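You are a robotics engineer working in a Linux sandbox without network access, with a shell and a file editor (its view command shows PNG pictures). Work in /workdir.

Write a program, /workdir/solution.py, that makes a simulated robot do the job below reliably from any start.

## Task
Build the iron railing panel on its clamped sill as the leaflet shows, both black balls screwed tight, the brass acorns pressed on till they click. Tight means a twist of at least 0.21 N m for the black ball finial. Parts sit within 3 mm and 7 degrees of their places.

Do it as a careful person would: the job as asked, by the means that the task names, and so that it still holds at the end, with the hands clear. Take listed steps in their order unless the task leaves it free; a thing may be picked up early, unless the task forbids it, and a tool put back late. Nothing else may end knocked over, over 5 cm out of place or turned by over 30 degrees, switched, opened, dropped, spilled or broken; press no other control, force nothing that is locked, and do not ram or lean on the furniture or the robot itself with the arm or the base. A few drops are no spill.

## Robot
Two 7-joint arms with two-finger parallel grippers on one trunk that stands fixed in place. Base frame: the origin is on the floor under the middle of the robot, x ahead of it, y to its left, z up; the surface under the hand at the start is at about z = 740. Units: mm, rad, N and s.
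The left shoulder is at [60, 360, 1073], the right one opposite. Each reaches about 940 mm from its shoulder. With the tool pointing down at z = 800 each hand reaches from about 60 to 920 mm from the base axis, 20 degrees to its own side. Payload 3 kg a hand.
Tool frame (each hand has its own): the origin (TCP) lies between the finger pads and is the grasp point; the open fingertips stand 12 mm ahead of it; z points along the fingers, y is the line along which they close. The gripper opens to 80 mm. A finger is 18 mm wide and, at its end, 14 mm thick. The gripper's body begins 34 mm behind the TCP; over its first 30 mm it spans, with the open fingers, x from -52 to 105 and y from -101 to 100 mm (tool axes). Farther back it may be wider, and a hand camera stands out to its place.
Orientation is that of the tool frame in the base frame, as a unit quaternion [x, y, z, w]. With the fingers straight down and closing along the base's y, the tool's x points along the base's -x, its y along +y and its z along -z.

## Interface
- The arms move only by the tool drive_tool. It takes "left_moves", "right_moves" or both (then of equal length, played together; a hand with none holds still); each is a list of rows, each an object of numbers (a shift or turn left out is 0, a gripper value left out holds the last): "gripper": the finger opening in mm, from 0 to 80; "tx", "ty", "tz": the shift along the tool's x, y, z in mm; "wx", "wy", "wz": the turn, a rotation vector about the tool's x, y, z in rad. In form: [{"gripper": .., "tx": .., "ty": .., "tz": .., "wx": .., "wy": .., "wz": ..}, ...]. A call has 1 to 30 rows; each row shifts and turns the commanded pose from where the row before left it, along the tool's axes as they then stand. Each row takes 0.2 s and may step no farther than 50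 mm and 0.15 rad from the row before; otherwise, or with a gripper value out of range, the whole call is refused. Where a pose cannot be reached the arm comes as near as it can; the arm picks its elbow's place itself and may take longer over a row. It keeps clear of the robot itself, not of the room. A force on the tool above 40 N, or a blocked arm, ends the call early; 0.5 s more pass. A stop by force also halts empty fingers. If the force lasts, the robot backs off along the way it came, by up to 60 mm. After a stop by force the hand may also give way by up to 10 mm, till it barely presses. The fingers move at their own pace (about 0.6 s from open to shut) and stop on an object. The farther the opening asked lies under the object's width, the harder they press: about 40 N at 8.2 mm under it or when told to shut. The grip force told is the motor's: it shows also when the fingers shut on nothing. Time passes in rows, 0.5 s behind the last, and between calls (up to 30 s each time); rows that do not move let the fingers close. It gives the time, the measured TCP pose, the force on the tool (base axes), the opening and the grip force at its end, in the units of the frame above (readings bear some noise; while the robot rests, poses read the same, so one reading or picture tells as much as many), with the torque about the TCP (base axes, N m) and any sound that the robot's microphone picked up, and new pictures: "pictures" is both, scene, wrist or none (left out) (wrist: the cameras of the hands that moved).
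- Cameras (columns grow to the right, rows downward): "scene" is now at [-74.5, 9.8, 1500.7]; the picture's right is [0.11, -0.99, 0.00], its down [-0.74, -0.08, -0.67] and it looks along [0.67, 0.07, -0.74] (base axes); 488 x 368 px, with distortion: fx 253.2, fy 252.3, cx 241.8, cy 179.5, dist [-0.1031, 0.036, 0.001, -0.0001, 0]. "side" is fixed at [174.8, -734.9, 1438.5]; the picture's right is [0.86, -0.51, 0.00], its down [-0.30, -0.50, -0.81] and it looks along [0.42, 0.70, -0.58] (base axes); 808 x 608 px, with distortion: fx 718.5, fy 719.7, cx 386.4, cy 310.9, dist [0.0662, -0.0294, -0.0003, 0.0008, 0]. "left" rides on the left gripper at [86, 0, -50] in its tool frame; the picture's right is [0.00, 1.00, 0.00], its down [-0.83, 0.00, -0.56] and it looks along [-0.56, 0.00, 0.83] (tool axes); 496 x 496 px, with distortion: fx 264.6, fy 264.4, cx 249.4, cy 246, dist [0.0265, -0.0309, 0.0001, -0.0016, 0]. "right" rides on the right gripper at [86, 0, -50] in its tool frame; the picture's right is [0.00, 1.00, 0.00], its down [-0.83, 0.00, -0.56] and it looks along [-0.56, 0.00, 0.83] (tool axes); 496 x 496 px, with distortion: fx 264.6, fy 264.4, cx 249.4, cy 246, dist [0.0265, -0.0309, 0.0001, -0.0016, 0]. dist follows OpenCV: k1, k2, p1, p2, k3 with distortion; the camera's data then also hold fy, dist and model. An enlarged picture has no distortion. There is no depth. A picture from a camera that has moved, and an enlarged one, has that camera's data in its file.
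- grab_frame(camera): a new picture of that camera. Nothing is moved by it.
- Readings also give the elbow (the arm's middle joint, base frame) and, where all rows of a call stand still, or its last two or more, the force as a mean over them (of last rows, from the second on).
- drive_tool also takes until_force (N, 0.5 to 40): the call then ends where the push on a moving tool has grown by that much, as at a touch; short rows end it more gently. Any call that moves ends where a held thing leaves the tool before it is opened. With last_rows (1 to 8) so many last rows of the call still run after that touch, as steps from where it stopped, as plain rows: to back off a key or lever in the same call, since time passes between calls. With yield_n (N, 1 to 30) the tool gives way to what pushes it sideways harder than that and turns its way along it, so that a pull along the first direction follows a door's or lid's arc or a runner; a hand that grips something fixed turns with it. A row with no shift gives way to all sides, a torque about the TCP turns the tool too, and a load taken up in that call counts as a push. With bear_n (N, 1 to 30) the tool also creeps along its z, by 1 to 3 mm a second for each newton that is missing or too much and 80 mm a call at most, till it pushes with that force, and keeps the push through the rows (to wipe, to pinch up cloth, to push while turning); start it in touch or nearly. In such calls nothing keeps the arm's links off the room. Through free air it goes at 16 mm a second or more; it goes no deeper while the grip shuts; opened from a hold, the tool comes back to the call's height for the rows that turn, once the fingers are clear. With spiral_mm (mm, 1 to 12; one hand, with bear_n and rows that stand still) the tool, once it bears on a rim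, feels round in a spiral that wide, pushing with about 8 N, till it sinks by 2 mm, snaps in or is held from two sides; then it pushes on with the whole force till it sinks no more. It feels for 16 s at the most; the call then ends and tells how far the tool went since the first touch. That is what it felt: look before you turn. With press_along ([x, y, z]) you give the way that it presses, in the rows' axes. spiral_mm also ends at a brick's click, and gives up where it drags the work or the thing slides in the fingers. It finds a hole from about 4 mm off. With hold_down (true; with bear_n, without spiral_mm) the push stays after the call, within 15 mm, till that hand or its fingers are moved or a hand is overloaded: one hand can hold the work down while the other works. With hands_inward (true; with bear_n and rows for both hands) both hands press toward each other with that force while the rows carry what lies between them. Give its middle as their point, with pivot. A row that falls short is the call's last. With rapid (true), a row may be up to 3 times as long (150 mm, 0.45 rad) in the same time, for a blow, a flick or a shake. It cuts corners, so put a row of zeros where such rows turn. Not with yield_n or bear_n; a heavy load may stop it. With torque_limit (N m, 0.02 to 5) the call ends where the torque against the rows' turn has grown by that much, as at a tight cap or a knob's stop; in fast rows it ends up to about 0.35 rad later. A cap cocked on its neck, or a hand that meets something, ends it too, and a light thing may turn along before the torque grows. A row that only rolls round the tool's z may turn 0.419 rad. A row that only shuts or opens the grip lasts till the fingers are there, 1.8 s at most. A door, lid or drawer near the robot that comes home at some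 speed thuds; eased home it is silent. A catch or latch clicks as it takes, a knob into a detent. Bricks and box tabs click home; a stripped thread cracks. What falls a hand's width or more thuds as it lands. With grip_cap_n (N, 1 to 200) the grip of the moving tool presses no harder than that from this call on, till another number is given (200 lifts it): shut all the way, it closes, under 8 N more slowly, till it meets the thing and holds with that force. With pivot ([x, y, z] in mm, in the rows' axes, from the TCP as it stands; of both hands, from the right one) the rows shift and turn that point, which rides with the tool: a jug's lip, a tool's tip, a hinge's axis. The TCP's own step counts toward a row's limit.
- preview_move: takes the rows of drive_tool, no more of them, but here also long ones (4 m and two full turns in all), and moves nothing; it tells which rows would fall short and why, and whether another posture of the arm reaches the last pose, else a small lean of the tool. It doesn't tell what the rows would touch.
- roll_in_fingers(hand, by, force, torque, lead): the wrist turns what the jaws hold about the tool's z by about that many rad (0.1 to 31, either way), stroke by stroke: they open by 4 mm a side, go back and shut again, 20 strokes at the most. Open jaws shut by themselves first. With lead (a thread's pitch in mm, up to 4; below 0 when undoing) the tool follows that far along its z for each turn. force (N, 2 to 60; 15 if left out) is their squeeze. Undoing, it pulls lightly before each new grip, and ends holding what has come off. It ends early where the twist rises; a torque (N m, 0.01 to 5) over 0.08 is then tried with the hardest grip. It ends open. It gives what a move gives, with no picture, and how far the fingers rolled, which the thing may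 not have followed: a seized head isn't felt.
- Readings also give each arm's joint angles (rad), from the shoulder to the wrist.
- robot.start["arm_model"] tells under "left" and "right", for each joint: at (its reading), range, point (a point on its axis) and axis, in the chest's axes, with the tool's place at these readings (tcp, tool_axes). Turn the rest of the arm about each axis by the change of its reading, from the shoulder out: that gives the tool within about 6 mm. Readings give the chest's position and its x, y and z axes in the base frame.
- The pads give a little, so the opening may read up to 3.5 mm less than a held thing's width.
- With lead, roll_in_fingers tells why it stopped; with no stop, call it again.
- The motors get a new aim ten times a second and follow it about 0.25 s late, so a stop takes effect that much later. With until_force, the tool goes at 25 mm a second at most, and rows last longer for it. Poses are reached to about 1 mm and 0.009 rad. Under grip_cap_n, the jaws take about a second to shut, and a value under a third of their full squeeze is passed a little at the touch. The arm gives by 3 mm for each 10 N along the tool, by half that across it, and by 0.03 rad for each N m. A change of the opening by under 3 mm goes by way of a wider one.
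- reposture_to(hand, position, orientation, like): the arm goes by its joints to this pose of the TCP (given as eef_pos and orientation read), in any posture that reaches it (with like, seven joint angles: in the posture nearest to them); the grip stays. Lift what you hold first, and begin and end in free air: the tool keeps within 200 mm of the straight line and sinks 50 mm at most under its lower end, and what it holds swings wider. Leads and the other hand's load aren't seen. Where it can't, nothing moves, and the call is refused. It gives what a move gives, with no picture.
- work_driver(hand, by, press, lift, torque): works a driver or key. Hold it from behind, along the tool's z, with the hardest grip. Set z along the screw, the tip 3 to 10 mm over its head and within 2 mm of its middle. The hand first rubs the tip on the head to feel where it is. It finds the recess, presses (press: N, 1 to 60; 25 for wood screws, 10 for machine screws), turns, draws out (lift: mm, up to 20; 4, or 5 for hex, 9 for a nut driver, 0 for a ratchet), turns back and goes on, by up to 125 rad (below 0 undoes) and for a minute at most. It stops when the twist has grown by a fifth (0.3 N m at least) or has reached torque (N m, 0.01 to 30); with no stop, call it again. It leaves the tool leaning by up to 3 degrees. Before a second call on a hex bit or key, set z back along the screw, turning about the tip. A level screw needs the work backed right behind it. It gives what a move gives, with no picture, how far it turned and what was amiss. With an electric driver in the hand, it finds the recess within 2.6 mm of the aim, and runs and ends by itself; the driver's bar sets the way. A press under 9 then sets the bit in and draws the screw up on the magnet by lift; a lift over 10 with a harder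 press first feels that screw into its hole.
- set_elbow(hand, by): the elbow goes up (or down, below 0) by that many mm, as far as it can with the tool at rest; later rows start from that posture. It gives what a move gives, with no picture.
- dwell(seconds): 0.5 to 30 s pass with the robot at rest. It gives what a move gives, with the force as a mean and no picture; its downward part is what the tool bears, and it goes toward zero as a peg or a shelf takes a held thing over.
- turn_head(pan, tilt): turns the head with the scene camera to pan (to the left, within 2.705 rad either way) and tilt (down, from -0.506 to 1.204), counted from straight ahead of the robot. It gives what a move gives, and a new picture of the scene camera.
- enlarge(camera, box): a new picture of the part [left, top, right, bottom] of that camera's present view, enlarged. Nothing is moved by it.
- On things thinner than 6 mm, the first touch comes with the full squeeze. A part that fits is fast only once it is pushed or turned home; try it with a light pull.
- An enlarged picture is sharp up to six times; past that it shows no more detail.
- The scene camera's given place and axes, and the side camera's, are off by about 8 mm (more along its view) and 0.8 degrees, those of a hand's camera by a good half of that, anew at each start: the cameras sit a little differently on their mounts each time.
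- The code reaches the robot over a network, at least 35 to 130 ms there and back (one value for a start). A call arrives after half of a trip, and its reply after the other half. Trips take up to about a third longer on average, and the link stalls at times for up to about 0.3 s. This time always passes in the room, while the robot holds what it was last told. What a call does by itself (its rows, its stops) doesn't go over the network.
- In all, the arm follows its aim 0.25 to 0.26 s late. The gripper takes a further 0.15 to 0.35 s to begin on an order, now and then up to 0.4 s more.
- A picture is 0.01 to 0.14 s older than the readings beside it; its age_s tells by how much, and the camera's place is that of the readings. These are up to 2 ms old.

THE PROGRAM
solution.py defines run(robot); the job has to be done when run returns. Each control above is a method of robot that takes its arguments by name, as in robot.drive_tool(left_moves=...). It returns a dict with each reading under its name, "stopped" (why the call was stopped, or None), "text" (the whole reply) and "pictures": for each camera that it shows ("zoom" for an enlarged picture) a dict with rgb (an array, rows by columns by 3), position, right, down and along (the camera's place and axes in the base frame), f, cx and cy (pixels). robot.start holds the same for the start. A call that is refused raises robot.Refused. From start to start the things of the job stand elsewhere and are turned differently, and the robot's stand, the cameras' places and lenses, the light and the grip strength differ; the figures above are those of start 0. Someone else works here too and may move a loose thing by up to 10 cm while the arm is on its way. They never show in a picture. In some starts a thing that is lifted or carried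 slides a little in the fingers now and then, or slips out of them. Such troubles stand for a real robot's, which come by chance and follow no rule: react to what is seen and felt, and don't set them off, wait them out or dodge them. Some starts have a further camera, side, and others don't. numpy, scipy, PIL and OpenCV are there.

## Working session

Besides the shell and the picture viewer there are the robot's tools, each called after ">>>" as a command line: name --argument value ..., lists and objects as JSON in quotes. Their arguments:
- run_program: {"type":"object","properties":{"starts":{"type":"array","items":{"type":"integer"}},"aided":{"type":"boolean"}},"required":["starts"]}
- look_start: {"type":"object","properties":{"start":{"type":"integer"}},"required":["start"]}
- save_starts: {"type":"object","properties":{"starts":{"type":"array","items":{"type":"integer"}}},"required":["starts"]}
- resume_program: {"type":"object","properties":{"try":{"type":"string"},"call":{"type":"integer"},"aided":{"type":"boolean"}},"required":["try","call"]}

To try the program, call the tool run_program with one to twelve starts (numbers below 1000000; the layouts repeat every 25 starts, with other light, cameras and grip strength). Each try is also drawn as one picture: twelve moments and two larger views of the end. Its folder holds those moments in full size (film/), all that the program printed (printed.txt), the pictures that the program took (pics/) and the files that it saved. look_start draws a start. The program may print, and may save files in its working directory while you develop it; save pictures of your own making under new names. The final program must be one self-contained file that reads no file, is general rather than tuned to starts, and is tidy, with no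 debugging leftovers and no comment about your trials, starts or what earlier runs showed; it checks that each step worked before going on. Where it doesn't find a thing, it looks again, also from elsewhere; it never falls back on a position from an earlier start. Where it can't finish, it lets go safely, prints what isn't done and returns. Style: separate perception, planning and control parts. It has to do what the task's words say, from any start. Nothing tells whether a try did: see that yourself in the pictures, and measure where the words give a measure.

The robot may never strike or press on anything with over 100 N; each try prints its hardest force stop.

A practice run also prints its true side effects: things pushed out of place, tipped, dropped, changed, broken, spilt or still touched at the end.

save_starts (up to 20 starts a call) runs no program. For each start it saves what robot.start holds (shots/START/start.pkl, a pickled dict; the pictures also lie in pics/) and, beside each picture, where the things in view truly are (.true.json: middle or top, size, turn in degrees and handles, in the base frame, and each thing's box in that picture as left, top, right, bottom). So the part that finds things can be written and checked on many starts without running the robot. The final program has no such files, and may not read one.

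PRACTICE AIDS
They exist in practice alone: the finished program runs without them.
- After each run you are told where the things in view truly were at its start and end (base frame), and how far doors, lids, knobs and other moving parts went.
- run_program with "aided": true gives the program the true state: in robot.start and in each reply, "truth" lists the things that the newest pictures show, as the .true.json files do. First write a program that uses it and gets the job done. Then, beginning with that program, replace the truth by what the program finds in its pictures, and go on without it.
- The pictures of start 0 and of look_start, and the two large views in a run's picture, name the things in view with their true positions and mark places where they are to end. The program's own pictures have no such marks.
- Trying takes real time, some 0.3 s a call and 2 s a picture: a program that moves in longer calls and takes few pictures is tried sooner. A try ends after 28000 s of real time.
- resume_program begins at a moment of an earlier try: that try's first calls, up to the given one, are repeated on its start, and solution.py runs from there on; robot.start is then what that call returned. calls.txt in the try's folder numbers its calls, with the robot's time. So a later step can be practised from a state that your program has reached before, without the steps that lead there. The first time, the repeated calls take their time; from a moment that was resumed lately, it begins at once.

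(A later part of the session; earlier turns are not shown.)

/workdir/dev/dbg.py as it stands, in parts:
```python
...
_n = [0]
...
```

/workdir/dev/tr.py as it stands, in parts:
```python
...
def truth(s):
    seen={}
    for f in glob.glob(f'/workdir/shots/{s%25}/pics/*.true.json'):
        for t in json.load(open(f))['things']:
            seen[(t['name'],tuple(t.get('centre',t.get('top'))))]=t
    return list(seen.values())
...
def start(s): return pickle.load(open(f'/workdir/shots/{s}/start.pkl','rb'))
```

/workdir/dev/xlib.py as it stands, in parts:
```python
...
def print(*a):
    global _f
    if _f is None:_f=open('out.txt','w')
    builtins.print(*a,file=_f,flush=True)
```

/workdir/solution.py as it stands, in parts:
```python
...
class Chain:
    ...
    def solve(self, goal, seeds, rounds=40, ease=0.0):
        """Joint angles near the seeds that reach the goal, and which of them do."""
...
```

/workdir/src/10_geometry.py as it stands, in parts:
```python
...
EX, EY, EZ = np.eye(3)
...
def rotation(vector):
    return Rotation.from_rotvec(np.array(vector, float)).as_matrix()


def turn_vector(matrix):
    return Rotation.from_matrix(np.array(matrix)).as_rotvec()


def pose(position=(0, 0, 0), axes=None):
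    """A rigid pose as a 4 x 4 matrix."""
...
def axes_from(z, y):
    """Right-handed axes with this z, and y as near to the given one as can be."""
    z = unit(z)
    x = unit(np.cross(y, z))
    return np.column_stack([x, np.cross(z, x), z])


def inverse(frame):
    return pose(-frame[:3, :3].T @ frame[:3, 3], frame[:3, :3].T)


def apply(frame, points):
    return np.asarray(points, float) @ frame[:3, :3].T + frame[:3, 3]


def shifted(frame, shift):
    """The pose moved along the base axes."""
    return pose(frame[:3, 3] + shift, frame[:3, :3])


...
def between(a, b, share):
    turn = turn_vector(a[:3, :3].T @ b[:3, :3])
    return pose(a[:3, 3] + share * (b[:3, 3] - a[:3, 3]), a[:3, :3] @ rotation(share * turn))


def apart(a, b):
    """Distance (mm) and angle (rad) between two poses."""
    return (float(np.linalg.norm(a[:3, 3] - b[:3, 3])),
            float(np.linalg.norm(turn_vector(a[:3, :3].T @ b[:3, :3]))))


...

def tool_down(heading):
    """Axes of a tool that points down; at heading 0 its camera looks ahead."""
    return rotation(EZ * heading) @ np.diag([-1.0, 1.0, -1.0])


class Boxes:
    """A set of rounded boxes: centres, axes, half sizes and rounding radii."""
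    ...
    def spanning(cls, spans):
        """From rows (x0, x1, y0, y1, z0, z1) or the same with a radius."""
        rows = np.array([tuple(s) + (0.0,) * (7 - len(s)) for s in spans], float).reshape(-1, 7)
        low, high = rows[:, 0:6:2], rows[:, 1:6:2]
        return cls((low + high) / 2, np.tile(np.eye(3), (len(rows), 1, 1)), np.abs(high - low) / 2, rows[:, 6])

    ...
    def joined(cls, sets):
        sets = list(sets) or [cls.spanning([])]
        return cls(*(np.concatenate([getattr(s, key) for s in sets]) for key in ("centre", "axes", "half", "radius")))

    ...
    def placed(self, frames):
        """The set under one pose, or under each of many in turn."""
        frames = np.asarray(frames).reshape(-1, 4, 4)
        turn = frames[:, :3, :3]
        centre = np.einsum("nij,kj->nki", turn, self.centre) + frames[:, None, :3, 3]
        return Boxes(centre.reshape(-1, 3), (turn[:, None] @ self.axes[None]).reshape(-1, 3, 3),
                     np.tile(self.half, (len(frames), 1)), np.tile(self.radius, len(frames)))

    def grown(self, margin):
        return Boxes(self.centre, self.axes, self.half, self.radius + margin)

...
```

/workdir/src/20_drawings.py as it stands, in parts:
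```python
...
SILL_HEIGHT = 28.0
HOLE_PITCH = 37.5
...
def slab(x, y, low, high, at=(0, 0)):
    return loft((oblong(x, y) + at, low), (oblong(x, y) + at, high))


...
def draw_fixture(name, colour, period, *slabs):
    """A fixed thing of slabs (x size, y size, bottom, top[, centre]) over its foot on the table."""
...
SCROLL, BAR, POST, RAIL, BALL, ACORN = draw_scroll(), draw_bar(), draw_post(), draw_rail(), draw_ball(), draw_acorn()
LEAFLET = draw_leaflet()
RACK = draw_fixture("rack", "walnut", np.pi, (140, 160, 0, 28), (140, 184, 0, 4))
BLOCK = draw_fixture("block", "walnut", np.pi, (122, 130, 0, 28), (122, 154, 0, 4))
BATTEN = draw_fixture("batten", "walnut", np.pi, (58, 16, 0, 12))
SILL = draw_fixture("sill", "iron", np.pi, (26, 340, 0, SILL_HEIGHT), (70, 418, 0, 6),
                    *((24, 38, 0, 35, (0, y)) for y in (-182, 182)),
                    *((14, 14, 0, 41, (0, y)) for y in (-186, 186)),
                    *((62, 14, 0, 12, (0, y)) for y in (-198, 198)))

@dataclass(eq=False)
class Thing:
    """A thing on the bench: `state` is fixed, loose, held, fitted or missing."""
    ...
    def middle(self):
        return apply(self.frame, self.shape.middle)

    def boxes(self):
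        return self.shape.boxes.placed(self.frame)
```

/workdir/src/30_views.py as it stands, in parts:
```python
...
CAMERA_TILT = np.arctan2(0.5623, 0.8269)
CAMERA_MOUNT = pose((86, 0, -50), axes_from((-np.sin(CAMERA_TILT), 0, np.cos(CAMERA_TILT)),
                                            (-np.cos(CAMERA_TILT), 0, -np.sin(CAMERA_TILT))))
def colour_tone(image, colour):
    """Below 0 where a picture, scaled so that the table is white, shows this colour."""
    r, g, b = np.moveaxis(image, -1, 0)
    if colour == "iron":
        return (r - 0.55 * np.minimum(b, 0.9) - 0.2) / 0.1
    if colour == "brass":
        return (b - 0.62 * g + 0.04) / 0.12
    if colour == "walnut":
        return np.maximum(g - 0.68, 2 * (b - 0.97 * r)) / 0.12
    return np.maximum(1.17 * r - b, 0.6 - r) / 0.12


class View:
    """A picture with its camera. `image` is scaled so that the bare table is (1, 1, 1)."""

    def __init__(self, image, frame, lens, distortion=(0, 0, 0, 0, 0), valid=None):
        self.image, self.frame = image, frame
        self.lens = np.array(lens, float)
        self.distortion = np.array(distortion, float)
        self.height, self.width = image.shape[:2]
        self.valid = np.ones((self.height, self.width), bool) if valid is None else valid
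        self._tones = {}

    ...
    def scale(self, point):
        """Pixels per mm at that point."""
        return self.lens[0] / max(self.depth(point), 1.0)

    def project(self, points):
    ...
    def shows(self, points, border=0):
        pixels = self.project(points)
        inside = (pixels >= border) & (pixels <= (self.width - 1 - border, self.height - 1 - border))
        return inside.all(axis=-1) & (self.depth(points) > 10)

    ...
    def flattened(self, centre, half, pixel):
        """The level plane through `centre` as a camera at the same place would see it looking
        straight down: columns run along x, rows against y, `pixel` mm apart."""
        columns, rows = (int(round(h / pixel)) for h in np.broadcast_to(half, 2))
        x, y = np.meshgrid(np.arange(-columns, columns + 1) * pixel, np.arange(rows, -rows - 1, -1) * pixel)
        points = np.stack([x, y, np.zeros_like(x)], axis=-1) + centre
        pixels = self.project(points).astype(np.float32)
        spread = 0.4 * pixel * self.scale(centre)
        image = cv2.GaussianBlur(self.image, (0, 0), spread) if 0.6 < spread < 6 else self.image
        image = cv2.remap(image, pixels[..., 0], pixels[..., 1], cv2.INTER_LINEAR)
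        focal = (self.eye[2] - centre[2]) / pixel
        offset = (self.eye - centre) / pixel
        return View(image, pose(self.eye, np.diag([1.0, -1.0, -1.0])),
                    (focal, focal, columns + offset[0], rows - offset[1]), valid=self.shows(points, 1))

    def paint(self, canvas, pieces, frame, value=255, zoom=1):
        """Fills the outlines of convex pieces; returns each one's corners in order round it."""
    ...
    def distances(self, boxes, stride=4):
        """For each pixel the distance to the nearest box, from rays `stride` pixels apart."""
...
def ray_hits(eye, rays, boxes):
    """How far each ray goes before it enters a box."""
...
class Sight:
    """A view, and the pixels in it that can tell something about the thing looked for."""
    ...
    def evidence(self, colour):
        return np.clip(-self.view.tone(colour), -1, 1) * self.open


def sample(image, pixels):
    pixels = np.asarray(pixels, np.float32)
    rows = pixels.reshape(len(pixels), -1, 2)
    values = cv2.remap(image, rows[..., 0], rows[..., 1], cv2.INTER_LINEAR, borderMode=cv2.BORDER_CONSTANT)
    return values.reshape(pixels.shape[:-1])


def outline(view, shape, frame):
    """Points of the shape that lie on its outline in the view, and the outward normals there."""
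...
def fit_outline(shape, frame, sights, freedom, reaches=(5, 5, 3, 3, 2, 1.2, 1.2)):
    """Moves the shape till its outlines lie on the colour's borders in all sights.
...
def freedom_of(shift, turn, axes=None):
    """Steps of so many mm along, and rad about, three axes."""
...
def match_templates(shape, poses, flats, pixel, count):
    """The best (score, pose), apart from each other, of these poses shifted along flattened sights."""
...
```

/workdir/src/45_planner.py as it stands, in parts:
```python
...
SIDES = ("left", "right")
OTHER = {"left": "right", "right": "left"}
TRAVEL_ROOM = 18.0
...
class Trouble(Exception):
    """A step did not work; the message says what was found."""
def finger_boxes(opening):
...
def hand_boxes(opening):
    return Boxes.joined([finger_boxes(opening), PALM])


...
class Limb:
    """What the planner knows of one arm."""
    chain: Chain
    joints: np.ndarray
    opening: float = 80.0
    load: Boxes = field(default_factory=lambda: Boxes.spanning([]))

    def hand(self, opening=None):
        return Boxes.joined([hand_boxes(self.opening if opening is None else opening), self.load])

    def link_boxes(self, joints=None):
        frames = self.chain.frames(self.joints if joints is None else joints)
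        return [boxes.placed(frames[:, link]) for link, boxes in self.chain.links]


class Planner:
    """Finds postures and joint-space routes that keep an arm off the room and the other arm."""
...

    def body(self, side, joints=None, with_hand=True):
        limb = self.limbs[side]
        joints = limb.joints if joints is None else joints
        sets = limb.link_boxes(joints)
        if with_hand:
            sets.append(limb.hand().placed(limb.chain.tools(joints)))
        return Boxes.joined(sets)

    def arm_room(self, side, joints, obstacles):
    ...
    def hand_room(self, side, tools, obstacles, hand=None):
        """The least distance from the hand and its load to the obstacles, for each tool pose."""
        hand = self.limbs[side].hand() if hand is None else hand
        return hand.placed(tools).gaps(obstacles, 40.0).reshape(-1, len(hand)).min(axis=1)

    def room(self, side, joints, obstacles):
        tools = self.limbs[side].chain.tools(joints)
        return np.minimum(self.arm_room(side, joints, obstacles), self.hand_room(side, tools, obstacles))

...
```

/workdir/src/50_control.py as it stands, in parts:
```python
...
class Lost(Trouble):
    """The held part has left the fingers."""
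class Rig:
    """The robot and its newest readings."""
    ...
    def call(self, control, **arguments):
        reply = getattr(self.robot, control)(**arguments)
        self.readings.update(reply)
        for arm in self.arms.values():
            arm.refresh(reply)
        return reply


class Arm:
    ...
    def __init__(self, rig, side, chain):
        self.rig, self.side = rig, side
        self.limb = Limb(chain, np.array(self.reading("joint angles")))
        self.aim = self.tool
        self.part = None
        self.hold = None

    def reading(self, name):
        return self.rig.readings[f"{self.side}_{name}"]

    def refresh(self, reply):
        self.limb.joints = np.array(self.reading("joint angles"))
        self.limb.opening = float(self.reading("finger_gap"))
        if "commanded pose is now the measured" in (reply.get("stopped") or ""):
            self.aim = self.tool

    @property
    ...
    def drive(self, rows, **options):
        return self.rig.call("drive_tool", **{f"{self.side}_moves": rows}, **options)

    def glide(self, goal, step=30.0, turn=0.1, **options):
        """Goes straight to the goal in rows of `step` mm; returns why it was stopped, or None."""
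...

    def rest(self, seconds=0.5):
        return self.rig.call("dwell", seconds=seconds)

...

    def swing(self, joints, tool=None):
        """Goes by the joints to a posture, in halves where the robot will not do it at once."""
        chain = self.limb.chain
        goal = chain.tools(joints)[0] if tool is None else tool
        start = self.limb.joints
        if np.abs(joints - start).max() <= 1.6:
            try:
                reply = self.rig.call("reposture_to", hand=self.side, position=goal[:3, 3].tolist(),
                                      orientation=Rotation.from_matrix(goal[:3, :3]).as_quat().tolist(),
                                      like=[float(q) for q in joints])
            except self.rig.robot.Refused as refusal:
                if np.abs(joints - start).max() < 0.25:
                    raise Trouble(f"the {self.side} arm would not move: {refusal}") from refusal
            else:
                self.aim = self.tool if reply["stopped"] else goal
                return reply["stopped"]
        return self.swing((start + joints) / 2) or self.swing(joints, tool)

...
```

```bash
cd /workdir/src && python3 - <<'E'
s=open('20_drawings.py').read()
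a=s.index('SILL = draw_fixture');b=s.index('@dataclass(eq=False)')
s=s[:a]+'''SILL = draw_fixture("sill", "iron", np.pi, (70, 418, 0, 6), (26, 340, 0, SILL_HEIGHT),
                    *((24, 38, 0, 35, (0, y)) for y in (-182, 182)),
                    *((14, 14, 0, 41, (0, y)) for y in (-186, 186)),
                    *((12, 12, 0, 12, (x, y)) for x in (-25, 25) for y in (-198, 198)))
SILL_PLATE = SILL.pieces.pop(0)
RACK_SOCKETS = [(BAR, (50, y, 28)) for y in (-60, 0, 60)] + [(POST, (-50, y, 28)) for y in (-30, 30)]

# The bench in the sill's frame: its top, and the fences behind it and on its left.
BENCH_TOP = (-238, 460, -598, 598)
FENCES = [(540, 900, -2000, 2000, -740, 1500), (-2000, 900, 688, 1000, -740, 1500)]
# The robot's own plate and the head's pole, in the base frame.
ROBOT_PLATE = (-200, 175, -520, 520, 700, 740)
HEAD_POLE = (-160, -60, -45, 45, 740, 1560)


'''+s[b:]
open('20_drawings.py','w').write(s)
s=open('30_views.py').read()
s=s.replace("        return (r - 0.55 * np.minimum(b, 0.9) - 0.2) / 0.1\n","        return np.maximum((r - 0.55 * np.minimum(b, 0.9) - 0.2) / 0.1, (g - 1.35 * r - 0.07) / 0.05)\n")
s=s.replace('''    def __init__(self, image, frame, lens, distortion=(0, 0, 0, 0, 0), valid=None):
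        self.image, self.frame = image, frame
''','''    def __init__(self, image, frame, lens, distortion=(0, 0, 0, 0, 0), valid=None, robot=None):
        self.image, self.frame, self.robot = image, frame, robot
''')
s=s.replace("valid=self.shows(points, 1))","valid=self.shows(points, 1),\n                    robot=self.robot)")
s=s.replace('''"""A picture with its camera. `image` is scaled so that the bare table is (1, 1, 1)."""''','''"""A picture with its camera. `image` is scaled so that the bare table is (1, 1, 1);
    `robot` holds the robot's boxes at that moment: all of them, and the dark ones."""''')
open('30_views.py','w').write(s)
E
cat > 33_calibration.py <<'E'
# ======================================================================
# Perception: the sill and the cameras' mounts
# ======================================================================

def picture_frame(picture):
    return pose(picture["position"], axes_from(picture["along"], picture["down"]))


def picture_view(picture, frame, white=(1, 1, 1), robot=None):
    lens = (picture["f"], picture.get("fy", picture["f"]), picture["cx"], picture["cy"])
    image = np.asarray(picture["rgb"], np.float32) / np.asarray(white, np.float32)
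    return View(image, frame, lens, picture.get("dist", np.zeros(5)), robot=robot)


def table_colour(pixels):
    """The colour of the bare wood among these pixels, or None if it is not most of them."""
    if len(pixels) < 150:
        return None
    r, g, b = pixels.T + 1
    wood = pixels[(g > 1.06 * b) & (g < 1.7 * b) & (r > 0.95 * g) & (r < 1.4 * g)]
    if len(wood) < 0.35 * len(pixels):
        return None
    return np.median(wood[wood[:, 1] >= np.percentile(wood[:, 1], 30)], axis=0)


def hole_centres(sill):
    return apply(sill, [(0, HOLE_PITCH * k, SILL_HEIGHT) for k in range(-4, 5)])


def find_sill(view, centre, half, headings, pixel):
    """(score, pose) of the sill near `centre`, by its red plate, dark bar, holes and clamps."""
    flat = view.flattened(centre + EZ * SILL_HEIGHT, half, pixel)
    image = np.where(flat.valid[..., None], np.minimum(flat.image, 1.15), 1).astype(np.float32)
    holes = [slab(11, 11, SILL_HEIGHT, SILL_HEIGHT, (0, HOLE_PITCH * k)) for k in range(-4, 5)]
    layers = (([SILL_PLATE], (0.8, 0.42, 0.45)), (SILL.pieces[:1], (0.36, 0.4, 0.52)),
              (holes, (0.1, 0.1, 0.12)), (SILL.pieces[1:], (0.8, 0.92, 1.15)))
    best = (-1.0, None)
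    for heading in headings:
        frame = pose(centre, rotation(EZ * heading))
        pixels = flat.project(apply(frame, SILL.points))
        corner = np.floor(pixels.min(axis=0) - 10 / pixel)
        width, height = (np.ceil(pixels.max(axis=0) + 10 / pixel) - corner).astype(int)
        if width >= flat.width or height >= flat.height:
            continue
        canvas = np.ones((height * 3, width * 3, 3), np.float32)
        small = View(canvas[::3, ::3], flat.frame, flat.lens - np.r_[0, 0, corner])
        for pieces, colour in layers:
            small.paint(canvas, pieces, frame, colour, zoom=3)
        template = cv2.resize(canvas, (width, height), interpolation=cv2.INTER_AREA)
        _, score, _, spot = cv2.minMaxLoc(cv2.matchTemplate(sill_features(image), sill_features(template),
                                                            cv2.TM_CCOEFF_NORMED))
        if score > best[0]:
            best = (score, shifted(frame, np.r_[(spot - corner) * (pixel, -pixel), 0]))
    return best


def sill_features(image):
    r, g, b = np.moveaxis(image, -1, 0)
    return np.dstack([g, 2.5 * (r - g), b - g]).astype(np.float32)


def spot_holes(view, sill, reach):
    """(index, pixel) of the sill's holes that show clearly within `reach` mm of where they should."""
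    pixel, rim = 0.4, 22
    steps = np.abs(np.arange(-rim, rim + 1)) * pixel
    template = np.clip((np.maximum(steps[:, None], steps[None]) - 5.5) / 0.8, -0.5, 0.5).astype(np.float32)
    heading = np.degrees(np.arctan2(sill[1, 0], sill[0, 0]))
    template = cv2.warpAffine(template, cv2.getRotationMatrix2D((rim, rim), heading, 1), template.shape,
                              borderMode=cv2.BORDER_REPLICATE)
    found = []
    for index, centre in enumerate(hole_centres(sill)):
        if not view.shows(centre, 10 * view.scale(centre)):
            continue
        flat = view.flattened(centre, reach + rim * pixel, pixel)
        score = cv2.matchTemplate(np.log(flat.image[..., 1] + flat.image[..., 2] + 0.1), template,
                                  cv2.TM_CCOEFF_NORMED)
        row, column = np.unravel_index(score.argmax(), score.shape)
        if score[row, column] < 0.72 or min(row, column) < 1 or max(row, column) > len(score) - 2:
            continue
        shift = [at + 0.5 * (a - c) / (a - 2 * b + c) - (len(score) - 1) / 2
                 for at, (a, b, c) in ((column, score[row, column - 1:column + 2]), (row, score[row - 1:row + 2, column]))]
        found.append((index, view.project(centre + np.r_[shift[0], -shift[1], 0] * pixel)))
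    return found


def calibrate(shots, sill):
    """From (view, frame as given) of the sill by one hand: (the mount's correction, the sill's pose, error in mm)."""
    def unpack(values):
        return pose(values[:3], rotation(values[3:6])), pose(sill[:3, 3] + values[6:9],
                                                             rotation(EZ * values[9]) @ sill[:3, :3])

    def aim_views(values):
        mount, frame = unpack(values)
        for view, given in shots:
            view.frame = given @ mount
        return frame

    spread = np.array([5, 5, 5, 0.008, 0.008, 0.008, 20, 20, 5, 0.05])
    values = np.zeros(10)
    for reach in (16, 4):
        frame = aim_views(values)
        spotted = [spot_holes(view, frame, reach) for view, _ in shots]
        if sum(len(holes) >= 3 for holes in spotted) < 3:
            return None

        def misses(trial):
            centres = hole_centres(aim_views(trial))
            return np.concatenate([(view.project(centres[index]) - pixel) / view.scale(centres[index]) / 0.15
                                   for (view, _), holes in zip(shots, spotted) for index, pixel in holes]
                                  + [trial / spread])

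        values = least_squares(misses, values, x_scale=spread, loss="soft_l1").x
        result = least_squares(misses, values, x_scale=spread, loss="cauchy", f_scale=2.0)
        values = result.x
    return (*unpack(values), 0.15 * float(np.percentile(np.abs(result.fun[:-10]), 75)))
E
cat > 36_bench.py <<'E'
# ======================================================================
# Perception: what lies where on the bench
# ======================================================================

class Bench:
    """The bench, placed by the sill, with the things known on it."""

    def __init__(self, sill):
        self.sill = Thing(SILL, sill, "fixed")
        self.things = [self.sill]

    @property
    def frame(self):
        return self.sill.frame

    @property
    def level(self):
        return self.frame[2, 3]

    def point(self, x, y, z=0.0):
        return apply(self.frame, (x, y, z))

    def local(self, points):
        return apply(inverse(self.frame), points)

    def inside(self, points):
        """How far points lie within the table's edges."""
        x, y = np.moveaxis(self.local(points)[..., :2], -1, 0)
        return np.minimum(np.minimum(x - BENCH_TOP[0], BENCH_TOP[1] - x), np.minimum(y - BENCH_TOP[2], BENCH_TOP[3] - y))

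    def present(self, skip=()):
        return [t for t in self.things if t.state not in ("missing", "held") and t not in skip]

    def of(self, shape, state):
        return [t for t in self.things if t.shape is shape and t.state == state]

    def table_boxes(self):
        return Boxes.spanning([(*BENCH_TOP, -60, 0)]).placed(self.frame)

    def room_boxes(self):
        return Boxes.joined([Boxes.spanning(FENCES).placed(self.frame), Boxes.spanning([ROBOT_PLATE, HEAD_POLE])])

    def thing_boxes(self, skip=()):
        return Boxes.joined(t.boxes() for t in self.present(skip))

    def obstacles(self, skip=()):
        return Boxes.joined([self.table_boxes(), self.room_boxes(), self.thing_boxes(skip)])

    def sight(self, view, colour, point, reach, skip=(), on_table=False):
        """The view with all masked that hides a thing at `point` or could be mistaken for it."""
        others = self.present(skip)
        alike = [t for t in others if t.shape.colour == colour or (colour == "walnut" and t.shape.colour == "iron")]
        solid, dark = view.robot
        front = view.distances(Boxes.joined([solid] + [t.boxes() for t in others if t not in alike and t is not self.sill]))
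        grid = np.stack(np.meshgrid(np.linspace(0, view.width - 1, 40), np.linspace(0, view.height - 1, 40)), axis=-1)
        rays = view.rays(grid)
        sink = np.maximum(-rays[:, 2], 1e-3)

        def spread(values):
            return sample(values.reshape(40, 40).astype(np.float32), np.stack(np.meshgrid(
                np.linspace(0, 39, view.width), np.linspace(0, 39, view.height)), axis=-1))

        limit = np.maximum(view.eye[2] - point[2], 0) / sink if view.eye[2] > point[2] + 30 else np.full(len(rays), 1e4)
        blocked = front < spread(np.minimum(limit, np.linalg.norm(point - view.eye) + reach / 2))
        if colour == "iron":
            blocked |= view.distances(dark) < 1e5
        if on_table:
            blocked |= spread(self.inside(view.eye + rays * ((view.eye[2] - self.level) / sink)[:, None])) < 3
        canvas = np.zeros(blocked.shape, np.uint8)
        for thing in alike:
            view.paint(canvas, thing.shape.pieces + thing.shape.rough, thing.frame)
        grow = 2 * int(np.clip(0.9 * view.scale(point), 1, 3)) + 1
        return Sight(view, view.valid & ~blocked & (cv2.dilate(canvas, np.ones((grow, grow), np.uint8)) == 0))

    def sights_of(self, thing, views):
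        return [self.sight(view, thing.shape.colour, thing.middle, thing.shape.reach, [thing])
                for view in views if view.shows(apply(thing.frame, thing.shape.points)).mean() > 0.3]

    def candidates(self, shape, views, centre, half, count, skip=(), rests=None, headings=None):
        """The best (score, pose) for the shape lying within `half` mm of `centre`."""
        pixel = float(np.clip(shape.reach / 45, 1.2, 4.0)) if shape is not RAIL else 2.0
        rests = shape.rests if rests is None else rests
        spot = np.r_[centre[:2], self.level + apply(rests[0], shape.middle)[2]]
        near = [view for view in views if view.shows(spot, -0.5 * half * view.scale(spot)) and view.eye[2] > spot[2] + 60]
        flats = [self.sight(view.flattened(spot, half + shape.reach, pixel), shape.colour, spot, shape.reach, skip, True)
                 for view in near]
        flats = [flat for flat in flats if flat.open.any()]
        if sum((flat.evidence(shape.colour) > 0.3).sum() for flat in flats) * pixel ** 2 < 150:
            return []
        poses = []
        for rest in rests:
            period = shape.period if rest[2, 2] > 0.99 else 2 * np.pi
            step = np.clip(3.5 * pixel / shape.reach, 0.03, 0.4)
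            for heading in np.arange(0, period + 1e-6, step) if headings is None else headings:
                poses.append(pose(np.r_[centre[:2], self.level], rotation(EZ * heading)) @ rest)
        found = match_templates(shape, poses, flats, pixel, count)
        return [(score, frame) for score, frame in found
                if np.abs(apply(frame, shape.middle) - spot)[:2].max() <= half + 2]

    def refine(self, thing, views, shift=4.0, turn=0.15, reaches=(5, 5, 3, 3, 2, 1.2, 1.2)):
        """A fit of the thing's pose, which is free as far as the thing can move at all."""
        shape = thing.shape
        standing = thing.frame[2, 2] > 0.995 and shape in (BALL, ACORN) and thing.middle[2] < self.level + 24
        if thing.state == "fixed" or standing:
            freedom = freedom_of((shift, shift, 0), (0, 0, turn))
        else:
            freedom = freedom_of(shift, turn)
        return fit_outline(shape, thing.frame, self.sights_of(thing, views), freedom, reaches)
E
cat > 55_mover.py <<'E'
PARKING = {"left": (330, 310, 1130), "right": (330, -380, 1130)}


@dataclass
class Plan:
    """A posture at the first of some tool poses, from which the others are reached straight."""
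    cost: float
    joints: np.ndarray
    tools: list
    tag: object = None


class Mover:
    """Plans and makes the arms' free moves among the things on the bench."""

    def __init__(self, rig):
        self.rig, self.arms = rig, rig.arms
        self.planner = Planner({side: arm.limb for side, arm in rig.arms.items()})
        self.bench = None
        self.unseen = Boxes.spanning([(300, 1500, -1500, 1500, 0, 1000), ROBOT_PLATE, HEAD_POLE])

    def surroundings(self, skip=()):
        return Boxes.joined([self.unseen] + ([self.bench.obstacles(skip)] if self.bench else []))

    def obstacles(self, side, skip=()):
        return Boxes.joined([self.surroundings(skip), self.planner.body(OTHER[side])])

    def choose(self, side, options, obstacles=None, keep=4, most=40):
        """The best plan for options (cost, tool poses, tag), or None; the first pose must be in free air."""
        obstacles = self.obstacles(side) if obstacles is None else obstacles
        options = sorted(options, key=lambda option: option[0])
        if not options:
            return None
        free = self.planner.hand_room(side, np.array([tools[0] for _, tools, _ in options]), obstacles) > TRAVEL_ROOM
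        plans = []
        for cost, tools, tag in list(itertools.compress(options, free))[:most]:
            if len(plans) >= keep or (plans and cost > min(plan.cost for plan in plans)):
                break
            postures = self.planner.postures(side, tools, obstacles)
            if postures:
                plans.append(Plan(cost + postures[0][0], postures[0][1], tools, tag))
        return min(plans, key=lambda plan: plan.cost, default=None)

    def go(self, side, plan):
        """Travels to the plan's first pose; the other arm makes way if it has to."""
        arm = self.arms[side]
        other = self.planner.body(OTHER[side])
        ahead = [plan.joints]
        for tool in plan.tools[1:]:
            ahead.append(arm.limb.chain.solve(tool, ahead[-1])[0][0])
        if self.planner.room(side, np.array(ahead), other).min() < 35:
            self.park(OTHER[side])
        route = self.planner.route(side, plan.joints, self.obstacles(side))
        if route is None:
            self.park(OTHER[side])
            route = self.planner.route(side, plan.joints, self.obstacles(side))
        self.follow(side, route, plan.tools[0])

    def follow(self, side, route, tool):
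        if route is None:
            raise Trouble(f"no free way for the {side} arm")
        arm = self.arms[side]
        for joints in route:
            arm.check(arm.swing(joints, tool if joints is route[-1] else None))

    def park(self, side):
        arm = self.arms[side]
        place = np.array(PARKING[side], float)
        if arm.part is not None:
            place = self.bench.point(-110, 330 if side == "left" else -330, 340)
        if np.linalg.norm(arm.tool[:3, 3] - place) < 20:
            return
        options = [(abs(heading), [pose(place + (ahead, 0, 0), tool_down(heading))], None)
                   for heading in (0, 0.8, -0.8) for ahead in (0, 60)]
        plan = self.choose(side, options)
        if plan is None:
            raise Trouble(f"no place for the {side} arm to wait")
        self.follow(side, self.planner.route(side, plan.joints, self.obstacles(side)), plan.tools[0])
E
cat > 60_eyes.py <<'E'
class Eyes:
    """Aims the cameras and turns their pictures into views."""

    def __init__(self, rig, mover):
        self.rig, self.mover, self.arms = rig, mover, rig.arms
        self.lenses = {name: picture_view(picture, np.eye(4)) for name, picture in rig.robot.start["pictures"].items()}
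        self.mounts = {side: np.eye(4) for side in SIDES}
        self.offsets = {side: [] for side in SIDES}
        self.whites = {}
        self.level = 740.0

    def offset(self, side):
        """By how much the places told with a hand's pictures lie off its readings."""
        return np.mean(self.offsets[side], axis=0) if self.offsets[side] else np.zeros(3)

    def camera(self, side, tool=None):
        return (self.arms[side].tool if tool is None else tool) @ CAMERA_MOUNT @ self.mounts[side]

    def robot_boxes(self, side=None):
        """The robot's boxes and the dark ones among them, as a camera of this hand is to mask them."""
        solid, dark = [], [Boxes.spanning([ROBOT_PLATE])]
        for name, arm in self.arms.items():
            pads = [(-9.5, 9.5, s * (arm.gap / 2 - 1), s * (arm.gap / 2 + 9), -6.5, 12.8) for s in (-1, 1)]
            if name == side:
                solid.append(Boxes.joined([finger_boxes(arm.gap), Boxes.spanning([(-24, 24, -104, 104, -100, -33)])])
                             .placed(arm.tool))
            else:
                solid.append(self.mover.planner.body(name, with_load=False))
                pads += [(-53, -20, -18, 18, -83, -44), (70, 110, -15, 15, -80, -43), (20, 80, -8, 8, -98, -62)]
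            dark.append(Boxes.spanning(pads).placed(arm.tool))
        return Boxes.joined(solid), Boxes.joined(dark)

    def view_of(self, name, picture, frame):
        view = picture_view(picture, frame, robot=self.robot_boxes(name))
        grid = np.stack(np.meshgrid(np.arange(4, view.width, 8), np.arange(4, view.height, 8)), axis=-1).reshape(-1, 2)
        rays = view.rays(grid)
        points = view.eye + rays * ((view.eye[2] - self.level) / np.maximum(-rays[:, 2], 1e-3))[:, None]
        bench = self.mover.bench
        if bench is None:
            bare = (np.abs(points[:, :2] - (550, 0)) < (200, 450)).all(axis=1)
        else:
            things = Boxes.joined([bench.thing_boxes().grown(8), view.robot[0]])
            bare = (bench.inside(points) > 10) & (ray_hits(view.eye, rays, things) > 1e5)
        white = table_colour(view.image[grid[bare, 1], grid[bare, 0]])
        if white is not None:
            self.whites.setdefault(name, []).append(white)
        if name not in self.whites:
            raise Trouble(f"the {name} camera does not show the table")
        view.image /= np.median(self.whites[name], axis=0).astype(np.float32)
        return view

    def scene(self, pan=None, tilt=None):
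        reply = (self.rig.call("grab_frame", camera="scene") if pan is None
                 else self.rig.call("turn_head", pan=pan, tilt=tilt))
        picture = reply["pictures"]["scene"]
        return self.view_of("scene", picture, picture_frame(picture))

    def take(self, side, point=None, half=None):
        """A view by this hand's camera, enlarged to `half` mm round the point."""
        arm = self.arms[side]
        for each in self.arms.values():
            each.settle()
        lens = self.lenses[side]
        lens.frame = self.camera(side)
        size = lens.width if point is None else int(np.clip(2 * half * lens.scale(point), 90, lens.width))
        if size > 0.85 * lens.width:
            reply = self.rig.call("grab_frame", camera=side)
        else:
            left, top = np.clip(lens.project(point) - size / 2, 0, (lens.width - size, lens.height - size)).astype(int)
            reply = self.rig.call("enlarge", camera=side, box=[int(left), int(top), int(left + size), int(top + size)])
        picture = next(iter(reply["pictures"].values()))
        told = picture_frame(picture)
        self.offsets[side].append((told @ inverse(CAMERA_MOUNT))[:3, 3] - arm.tool[:3, 3])
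        given = shifted(told, -self.offset(side))
        arm.seen_at = given @ inverse(CAMERA_MOUNT)
        view = self.view_of(side, picture, given @ self.mounts[side])
        view.told = told
        return view

    def viewpoint(self, point, distance, heading, lean):
        """The tool pose whose camera looks at the point, leaning from straight down toward the heading."""
        axes = rotation(EZ * heading) @ rotation(EY * (CAMERA_TILT - lean)) @ tool_down(0)
        return pose(point - axes @ (CAMERA_MOUNT[:3, 3] + distance * CAMERA_MOUNT[:3, 2]), axes)

    def clear_lines(self, eyes, points, screens):
        """The share of the points that each eye sees past the screens."""
        shares = []
        for eye in eyes:
            way = points - eye
            length = np.linalg.norm(way, axis=1)
            shares.append(np.mean(ray_hits(eye, way / length[:, None], screens) > length - 12))
        return np.array(shares)
E
python3 - <<'E'
s=open('45_planner.py').read()
s=s.replace('''    def body(self, side, joints=None, with_hand=True):
        limb = self.limbs[side]
        joints = limb.joints if joints is None else joints
        sets = limb.link_boxes(joints)
        if with_hand:
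            sets.append(limb.hand().placed(limb.chain.tools(joints)))
        return Boxes.joined(sets)
''','''    def body(self, side, joints=None, with_load=True):
        """The boxes of an arm with its hand, as it stands or in another posture."""
        limb = self.limbs[side]
        tool = limb.tool if joints is None else limb.chain.tools(joints)
        hand = limb.hand() if with_load else hand_boxes(limb.opening)
        return Boxes.joined(limb.link_boxes(joints) + [hand.placed(tool)])
''')
s=s.replace("    joints: np.ndarray\n    opening","    joints: np.ndarray\n    tool: np.ndarray\n    opening")
open('45_planner.py','w').write(s)
s=open('50_control.py').read()
s=s.replace('''Limb(chain, np.array(self.reading("joint angles")))''','''Limb(chain, np.array(self.reading("joint angles")), self.tool)''')
s=s.replace("        self.aim = self.tool\n        self.part = None\n","        self.aim = self.seen_at = self.tool\n        self.moved = False\n        self.part = None\n")
s=s.replace('''        self.limb.opening = float(self.reading("finger_gap"))
        if "commanded pose is now the measured" in (reply.get("stopped") or ""):
            self.aim = self.tool
''','''        self.limb.tool, self.limb.opening = self.tool, self.gap
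''').replace("def refresh(self, reply):","def refresh(self):").replace("arm.refresh(reply)","arm.refresh()")
s=s.replace('''        return self.rig.call("drive_tool",''','''        self.moved = True
        return self.rig.call("drive_tool",''')
s=s.replace('''            else:
                self.aim = self.tool if''','''            else:
                self.moved = True
                self.aim = self.tool if''')
a=s.index("    def rest(self");b=s.index("    def swing(")
s=s[:a]+'''    def settle(self):
        """Lets the last move die away."""
        if self.moved:
            self.rig.call("dwell", seconds=0.5)
            for arm in self.rig.arms.values():
                arm.moved = False

    def check(self, stopped):
        """Raises if the held part is gone, or if a free move was stopped."""
        if self.part is not None and abs(self.gap - self.held_gap) > 4:
            raise Lost(f"the {self.part.shape.name} has left the {self.side} hand")
        if stopped:
            raise Trouble(f"the {self.side} arm was stopped: {stopped}")

'''+s[b:]
s=s.replace("        self.hold = None\n","        self.hold = None\n        self.held_gap = 0.0\n")
open('50_control.py','w').write(s)
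E
cat > 70_setup.py <<'E'
# ======================================================================
# The job: finding the bench and the parts
# ======================================================================

class Setup:
    """Finds the bench, sets the hand cameras true on the sill's holes, and takes the overview."""

    def __init__(self, mover, eyes):
        self.mover, self.eyes, self.arms = mover, eyes, mover.arms

    def clear_view(self):
        for side, arm in self.arms.items():
            rise = 1070 - arm.tool[2, 3]
            if rise > 0:
                arm.check(arm.glide(shifted(arm.aim, EZ * rise)))
        for side in SIDES:
            self.mover.park(side)

    def find_bench(self):
        centre = np.array([550.0, 0.0, self.eyes.level])
        for pan, tilt in ((None, None), (0.0, 0.85), (0.35, 0.85), (-0.35, 0.85)):
            view = self.eyes.scene(pan, tilt)
            score, sill = find_sill(view, centre, (480, 600), np.arange(-1.56, 1.57, 0.06), 4.0)
            if score > 0.45:
                score, sill = find_sill(view, sill[:3, 3], 260, heading_of(sill) + np.arange(-0.08, 0.09, 0.01), 2.0)
                bench = Bench(sill)
                for shape, spot, half in ((LEAFLET, (270, 0), 200), (RACK, (0, 350), 150)):
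                    headings = heading_of(sill) + np.arange(-0.6, 0.61, 0.05)
                    found = bench.candidates(shape, [view], bench.point(*spot), half, 1, headings=headings)
                    log(shape.name, [(s, bench.local(f[:3, 3]), heading_of(f)) for s, f in found])
                    if found and found[0][0] > 0.3:
                        bench.things.append(Thing(shape, found[0][1], "fixed"))
                if len(bench.things) == 3:
                    return bench
        raise Trouble("the sill, the leaflet and the rack were not all found")

    def guard_unseen(self, bench):
        """Keeps the arms over what may lie on the table, and off the roughly known tall things."""
        rack, leaflet = bench.of(RACK, "fixed")[0], bench.of(LEAFLET, "fixed")[0]
        self.mover.unseen = Boxes.joined([Boxes.spanning([(*BENCH_TOP, 0, 70)]).placed(bench.frame),
                                          Boxes.spanning([(-70, 70, -80, 80, 0, 190, 10)]).placed(rack.frame),
                                          leaflet.boxes().grown(25)])

    def shoot_sill(self, side, sill, stations):
        shots = []
        centre = apply(sill, (0, 0, SILL_HEIGHT))
        outward = 1 if side == "right" else -1
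        for heading, lean, distance in stations:
            options = [(abs(turn) + 2 * abs(tip) + farther / 60,
                        [self.eyes.viewpoint(centre, distance + farther, outward * (heading + turn), lean + tip)], None)
                       for turn in (0, -0.3, -0.6) for tip in (0, -0.2, 0.2) for farther in (0, 40, 80)]
            plan = self.mover.choose(side, options, self.mover.surroundings(), keep=2)
            if plan is not None:
                self.mover.go(side, plan)
                shots.append(self.eyes.take(side, centre, 175 if distance < 300 else 250))
        return shots

    def calibrate_hand(self, side, bench):
        views = self.shoot_sill(side, bench.frame, [(0, 0.1, 340)])
        if not views:
            raise Trouble(f"the {side} hand cannot look at the sill")
        score, sill = find_sill(views[0], bench.frame[:3, 3], (110, 290),
                                heading_of(bench.frame) + np.arange(-0.06, 0.061, 0.01), 1.2)
        log('sill', side, score, sill[:3, 3], heading_of(sill))
        if score < 0.45:
            raise Trouble(f"the {side} camera does not show the sill")
        for stations in ([(0, 0.7, 210), (1.3, 0.55, 250), (2.3, 0.3, 220)],
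                         [(-0.5, 0.4, 260), (0.7, 0.2, 220), (1.8, 0.6, 280)]):
            views += self.shoot_sill(side, sill, stations)
            result = calibrate([(view, shifted(view.told, -self.eyes.offset(side))) for view in views], sill)
            log('calibration', side, result and (result[0][:3, 3], turn_vector(result[0][:3, :3]) * 1000, result[1][:3, 3], heading_of(result[1]) * 1000, result[2]))
            if result is not None and result[2] < 0.3:
                self.eyes.mounts[side] = result[0]
                return result[1]
        raise Trouble(f"the {side} camera could not be set true on the sill's holes")

    def overview(self, side, bench, spots):
        views = []
        for x, y in spots:
            point = bench.point(x, y)
            options = [(abs(lean - 0.1) * 3 + abs(heading) + (distance - 380) / 60,
                        [self.eyes.viewpoint(point, distance, heading, lean)], None)
                       for lean in (0.1, 0.3, 0.5, -0.1) for heading in (0, 0.6, -0.6) for distance in (380, 440)]
            plan = self.mover.choose(side, options, self.mover.surroundings(), keep=2)
            if plan is not None:
                self.mover.go(side, plan)
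                views.append(self.eyes.take(side, point, 270))
        return views

    def run(self):
        self.clear_view()
        bench = self.mover.bench = self.find_bench()
        self.guard_unseen(bench)
        rough, sills, views = bench.frame, [], []
        for side, spots in (("right", [(-70, -30), (130, -60), (130, -390), (-70, -390)]),
                            ("left", [(-70, 60), (130, 60), (130, 400), (-70, 400)])):
            sills.append(self.calibrate_hand(side, bench))
            bench.sill.frame = sills[-1]
            views += self.overview(side, bench, spots)
            self.mover.park(side)
        if apart(*sills)[0] > 3:
            raise Trouble("the two hands do not agree on the sill's place")
        bench.sill.frame = between(*sills, 0.5)
        for thing in bench.things[1:]:
            thing.frame = shifted(thing.frame, bench.frame[:3, 3] - rough[:3, 3])
        self.eyes.level = bench.level
        return bench, views
E
cat >> 10_geometry.py <<'E'
E
python3 - <<'E'
s=open('10_geometry.py').read()
s=s.replace('def tool_down(heading):','def heading_of(frame):\n    return float(np.arctan2(frame[1, 0], frame[0, 0]))\n\n\ndef tool_down(heading):')
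open('10_geometry.py','w').write(s)
E
cd ../dev; cat > build.sh <<'E'
#!/bin/bash
# usage: build.sh [extra dev files]  -> solution.py (development build)
cd /workdir
{ for f in src/[0-9]*.py; do cat $f; printf '\n\n'; done; cat dev/dbg.py; for f in "$@"; do cat dev/$f; done; } > solution.py
python3 -m py_compile solution.py && rm -rf __pycache__
E
chmod +x build.sh; cat >> dbg.py <<'E'
_shots = []
_view_of = Eyes.view_of
def _keep(self, name, picture, frame):
    v = _view_of(self, name, picture, frame)
    b = self.mover.bench
    pk = lambda B: (B.centre, B.axes, B.half, B.radius)
    d = dict(n=len(_shots), call=_n[0], name=name, picture=picture, frame=frame, white=np.median(self.whites[name], axis=0), last_white=self.whites[name][-1],
             robot=[pk(x) for x in v.robot], tools={s: a.tool for s, a in self.arms.items()}, gaps={s: a.gap for s, a in self.arms.items()},
             joints={s: a.limb.joints for s, a in self.arms.items()},
             things=b and [(t.shape.name, t.frame, t.state) for t in b.things], truth=self.rig.readings.get('truth'))
    d['picture'] = {k: (cv2.imencode('.png', x)[1] if k == 'rgb' else x) for k, x in picture.items()}
    v.n = len(_shots); _shots.append(1)
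    with open('shots.pkl', 'ab') as f: pickle.dump(d, f)
    return v
Eyes.view_of = _keep
E
cat > e5.py <<'E'
def run(robot):
    import traceback
    try:
        rig=Rig(robot); mover=Mover(rig); eyes=Eyes(rig,mover)
        bench,views=Setup(mover,eyes).run()
        log('done',bench.frame[:3,3],[v.n for v in views],time.time()-_t0,time.process_time(),rig.readings['time_s'])
        pickle.dump(dict(sill=bench.frame,views=[v.n for v in views],things=[(t.shape.name,t.frame,t.state) for t in bench.things]),open('setup.pkl','wb'))
    except Exception: log(traceback.format_exc())
E
./build.sh e5.py
cat > off.py <<'E'
import glob,pickle,sys,time,types
sys.path.insert(0,'/workdir/dev')
exec(compile('\n\n'.join(open(f).read() for f in sorted(glob.glob('/workdir/src/[0-9]*.py'))),'SRC','exec'),globals())
open('/tmp/SRC.py','w').write('\n\n'.join(open(f).read() for f in sorted(glob.glob('/workdir/src/[0-9]*.py'))))
import tr
from mont import mont
from PIL import Image
np.set_printoptions(precision=2,suppress=True,linewidth=170)
log=print
SHAPES={s.name:s for s in (SCROLL,BAR,POST,RAIL,BALL,ACORN,LEAFLET,RACK,BLOCK,BATTEN,SILL)}
def rundir(n): return glob.glob(f'/workdir/runs/{n:03d}_*')[0]
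def shots(n):
    out=[]
    with open(rundir(n)+'/shots.pkl','rb') as f:
        while True:
            try: out.append(pickle.load(f))
            except EOFError: return out
def view(d):
    p=dict(d['picture']);p['rgb']=cv2.imdecode(p['rgb'],cv2.IMREAD_COLOR)
    v=picture_view(p,d['frame'],d['white'],tuple(Boxes(*x) for x in d['robot']));v.rgb=p['rgb'];v.n=d['n'];return v
def bench_of(things):
    b=Bench(things[0][1]);b.things+= [Thing(SHAPES[n],f,s) for n,f,s in things[1:]];return b
def show(v,things=(),sight=None,k=1):
    im=(np.clip(v.image*(.72,.62,.48),0,1)**.75*255).astype('uint8')
    if sight is not None: im[~sight.open]=(im[~sight.open]*.5+(0,0,90)).astype('uint8')
    im=cv2.resize(im,None,fx=k,fy=k,interpolation=cv2.INTER_CUBIC)
    for t in things:
        p,_=outline(v,t.shape,t.frame)
        if len(p):
            for u in (v.project(apply(t.frame,p))+.5)*k-.5:
                if 0<=u[0]<im.shape[1]-1 and 0<=u[1]<im.shape[0]-1: im[int(round(u[1])),int(round(u[0]))]=(0,255,0)
    return im
E
cat > t1.py <<'E'
from off import *
class Fake:
    Refused=ValueError
for s in range(int(sys.argv[1]),int(sys.argv[2])):
    r=Fake();r.start=tr.start(s);rig=Rig(r);mover=Mover(rig);eyes=Eyes(rig,mover)
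    p=r.start['pictures']['scene'];eyes.scene=lambda a,b:eyes.view_of('scene',p,picture_frame(p))
    out=[];import off;off.log=lambda *a:out.append(a);t=time.time()
    try:b=Setup(mover,eyes).find_bench()
    except Trouble as e: print(s,e,out[:2]);continue
    S=tr.sill(s)-[0,35];lf=[t for t in tr.truth(s) if t['name']=='leaflet']
    print(s,'%.1f'%(time.time()-t),b.frame[:2,3]-S,'%.2f'%heading_of(b.frame),[(n,round(f[0][0],2),f[0][1][:2].round().tolist(),round(f[0][2],2)) for n,f in out],[(np.array(t['centre'][:2])-S,round(np.radians(t['yaw']+90),2)) for t in lf])
E
python3 t1.py 0 25 2>&1 | sed 's/np.float64//g'
```

```text
0 1.4 [13. 16.] 0.03 [('leaflet', 0.3, [273.0, 88.0], -0.32), ('rack', 0.52, [-11.0, 327.0], 0.03)] []
1 1.5 [-5. 22.] 0.00 [('leaflet', 0.47, [162.0, 68.0], 0.6), ('rack', 0.44, [-16.0, 332.0], 0.0)] [(array([252.,  67.]), (0.07))]
2 1.4 [  7. -10.] -0.01 [('leaflet', 0.48, [298.0, 20.0], -0.06), ('rack', 0.42, [-18.0, 334.0], -0.01)] [(array([315.,  22.]), (-0.07))]
3 1.4 [-5.  4.] -0.04 [('leaflet', 0.32, [205.0, 13.0], -0.64), ('rack', 0.42, [-20.0, 334.0], -0.04)] [(array([278., -14.]), (-0.09))]
4 1.4 [ 9. 14.] 0.00 [('leaflet', 0.32, [286.0, -68.0], -0.05), ('rack', 0.48, [-16.0, 334.0], 0.0)] [(array([297., -81.]), (-0.02))]
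5 1.4 [-1.  4.] -0.01 [('leaflet', 0.44, [271.0, -60.0], -0.36), ('rack', 0.47, [-15.0, 332.0], -0.01)] [(array([282., -71.]), (-0.28))]
6 1.5 [-1.  2.] -0.02 [('leaflet', 0.44, [248.0, -96.0], -0.02), ('rack', 0.45, [-15.0, 332.0], -0.02)] [(array([277., -99.]), (0.12))]
7 1.5 [13. -4.] 0.02 [('leaflet', 0.35, [263.0, 60.0], 0.37), ('rack', 0.55, [-13.0, 330.0], 0.02)] []
8 1.4 [ -1. -12.] -0.03 [('leaflet', 0.51, [268.0, -72.0], 0.17), ('rack', 0.52, [-20.0, 329.0], -0.03)] [(array([272., -82.]), (0.23))]
9 1.4 [13.  6.] -0.01 [('leaflet', 0.48, [282.0, 40.0], 0.14), ('rack', 0.37, [-31.0, 339.0], -0.01)] [(array([308.,  38.]), (0.02))]
10 1.6 [  5. -10.] 0.02 [('leaflet', 0.42, [293.0, -64.0], 0.12), ('rack', 0.43, [-8.0, 332.0], 0.02)] [(array([307., -68.]), (0.09))]
11 1.0 [21. 18.] -0.02 [('leaflet', 0.39, [280.0, 80.0], 0.23), ('rack', 0.33, [-20.0, 329.0], 0.08)] [(array([311.,  85.]), (0.12))]
12 1.3 [-5. -2.] 0.00 [('leaflet', 0.48, [250.0, 52.0], 0.3), ('rack', 0.4, [-13.0, 332.0], 0.0)] []
13 1.3 [-1.  6.] 0.00 [('leaflet', 0.44, [190.0, 44.0], 0.1), ('rack', 0.38, [-21.0, 334.0], -0.05)] [(array([210.,  43.]), (-0.07))]
14 1.3 [-11.  16.] 0.02 [('leaflet', 0.38, [298.0, -17.0], 0.22), ('rack', 0.52, [-11.0, 332.0], 0.02)] [(array([322., -22.]), (0.12))]
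15 1.3 [13. -8.] 0.00 [('leaflet', 0.43, [306.0, 52.0], 0.0), ('rack', 0.45, [-16.0, 334.0], 0.0)] [(array([318.,  56.]), (-0.03))]
16 1.3 [-11. -16.] 0.01 [('leaflet', 0.44, [250.0, 40.0], 0.06), ('rack', 0.5, [-13.0, 335.0], 0.01)] []
17 1.3 [ 5. 14.] 0.00 [('leaflet', 0.42, [290.0, -0.0], -0.15), ('rack', 0.35, [-18.0, 329.0], 0.05)] [(array([311.,  -1.]), (-0.09))]
18 the sill, the leaflet and the rack were not all found [('leaflet', [(0.24310263991355896, array([278.,  56.,   0.]), -0.09999999999999824)]), ('rack', [(0.4095122516155243, array([-12.94, 331.89,   0.  ]), 1.8457457784393227e-15)])]
19 1.3 [-9.  2.] 0.00 [('leaflet', 0.48, [278.0, 8.0], -0.05), ('rack', 0.47, [-16.0, 334.0], 0.0)] [(array([284.,   5.]), (-0.05))]
20 1.3 [ 3. -4.] -0.02 [('leaflet', 0.41, [253.0, 44.0], 0.23), ('rack', 0.42, [-18.0, 337.0], -0.02)] [(array([290.,  38.]), (0.07))]
21 1.3 [ 7. -4.] 0.00 [('leaflet', 0.52, [182.0, -84.0], -0.5), ('rack', 0.44, [-13.0, 334.0], 0.0)] [(array([268., -93.]), (-0.23))]
22 1.3 [3. 6.] 0.00 [('leaflet', 0.52, [254.0, 68.0], 0.15), ('rack', 0.46, [-10.0, 334.0], -0.05)] [(array([275.,  69.]), (0.0))]
23 1.0 [23.  6.] 0.02 [('leaflet', 0.41, [287.0, 64.0], -0.03), ('rack', 0.33, [-18.0, 337.0], -0.03)] [(array([304.,  70.]), (-0.14))]
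24 the sill, the leaflet and the rack were not all found [('leaflet', [(0.29775455594062805, array([303.35, -67.35,   0.  ]), -0.06999999999999819)]), ('rack', [(0.5835840106010437, array([-15.16, 331.58,   0.  ]), -0.019999999999998144)])]
```

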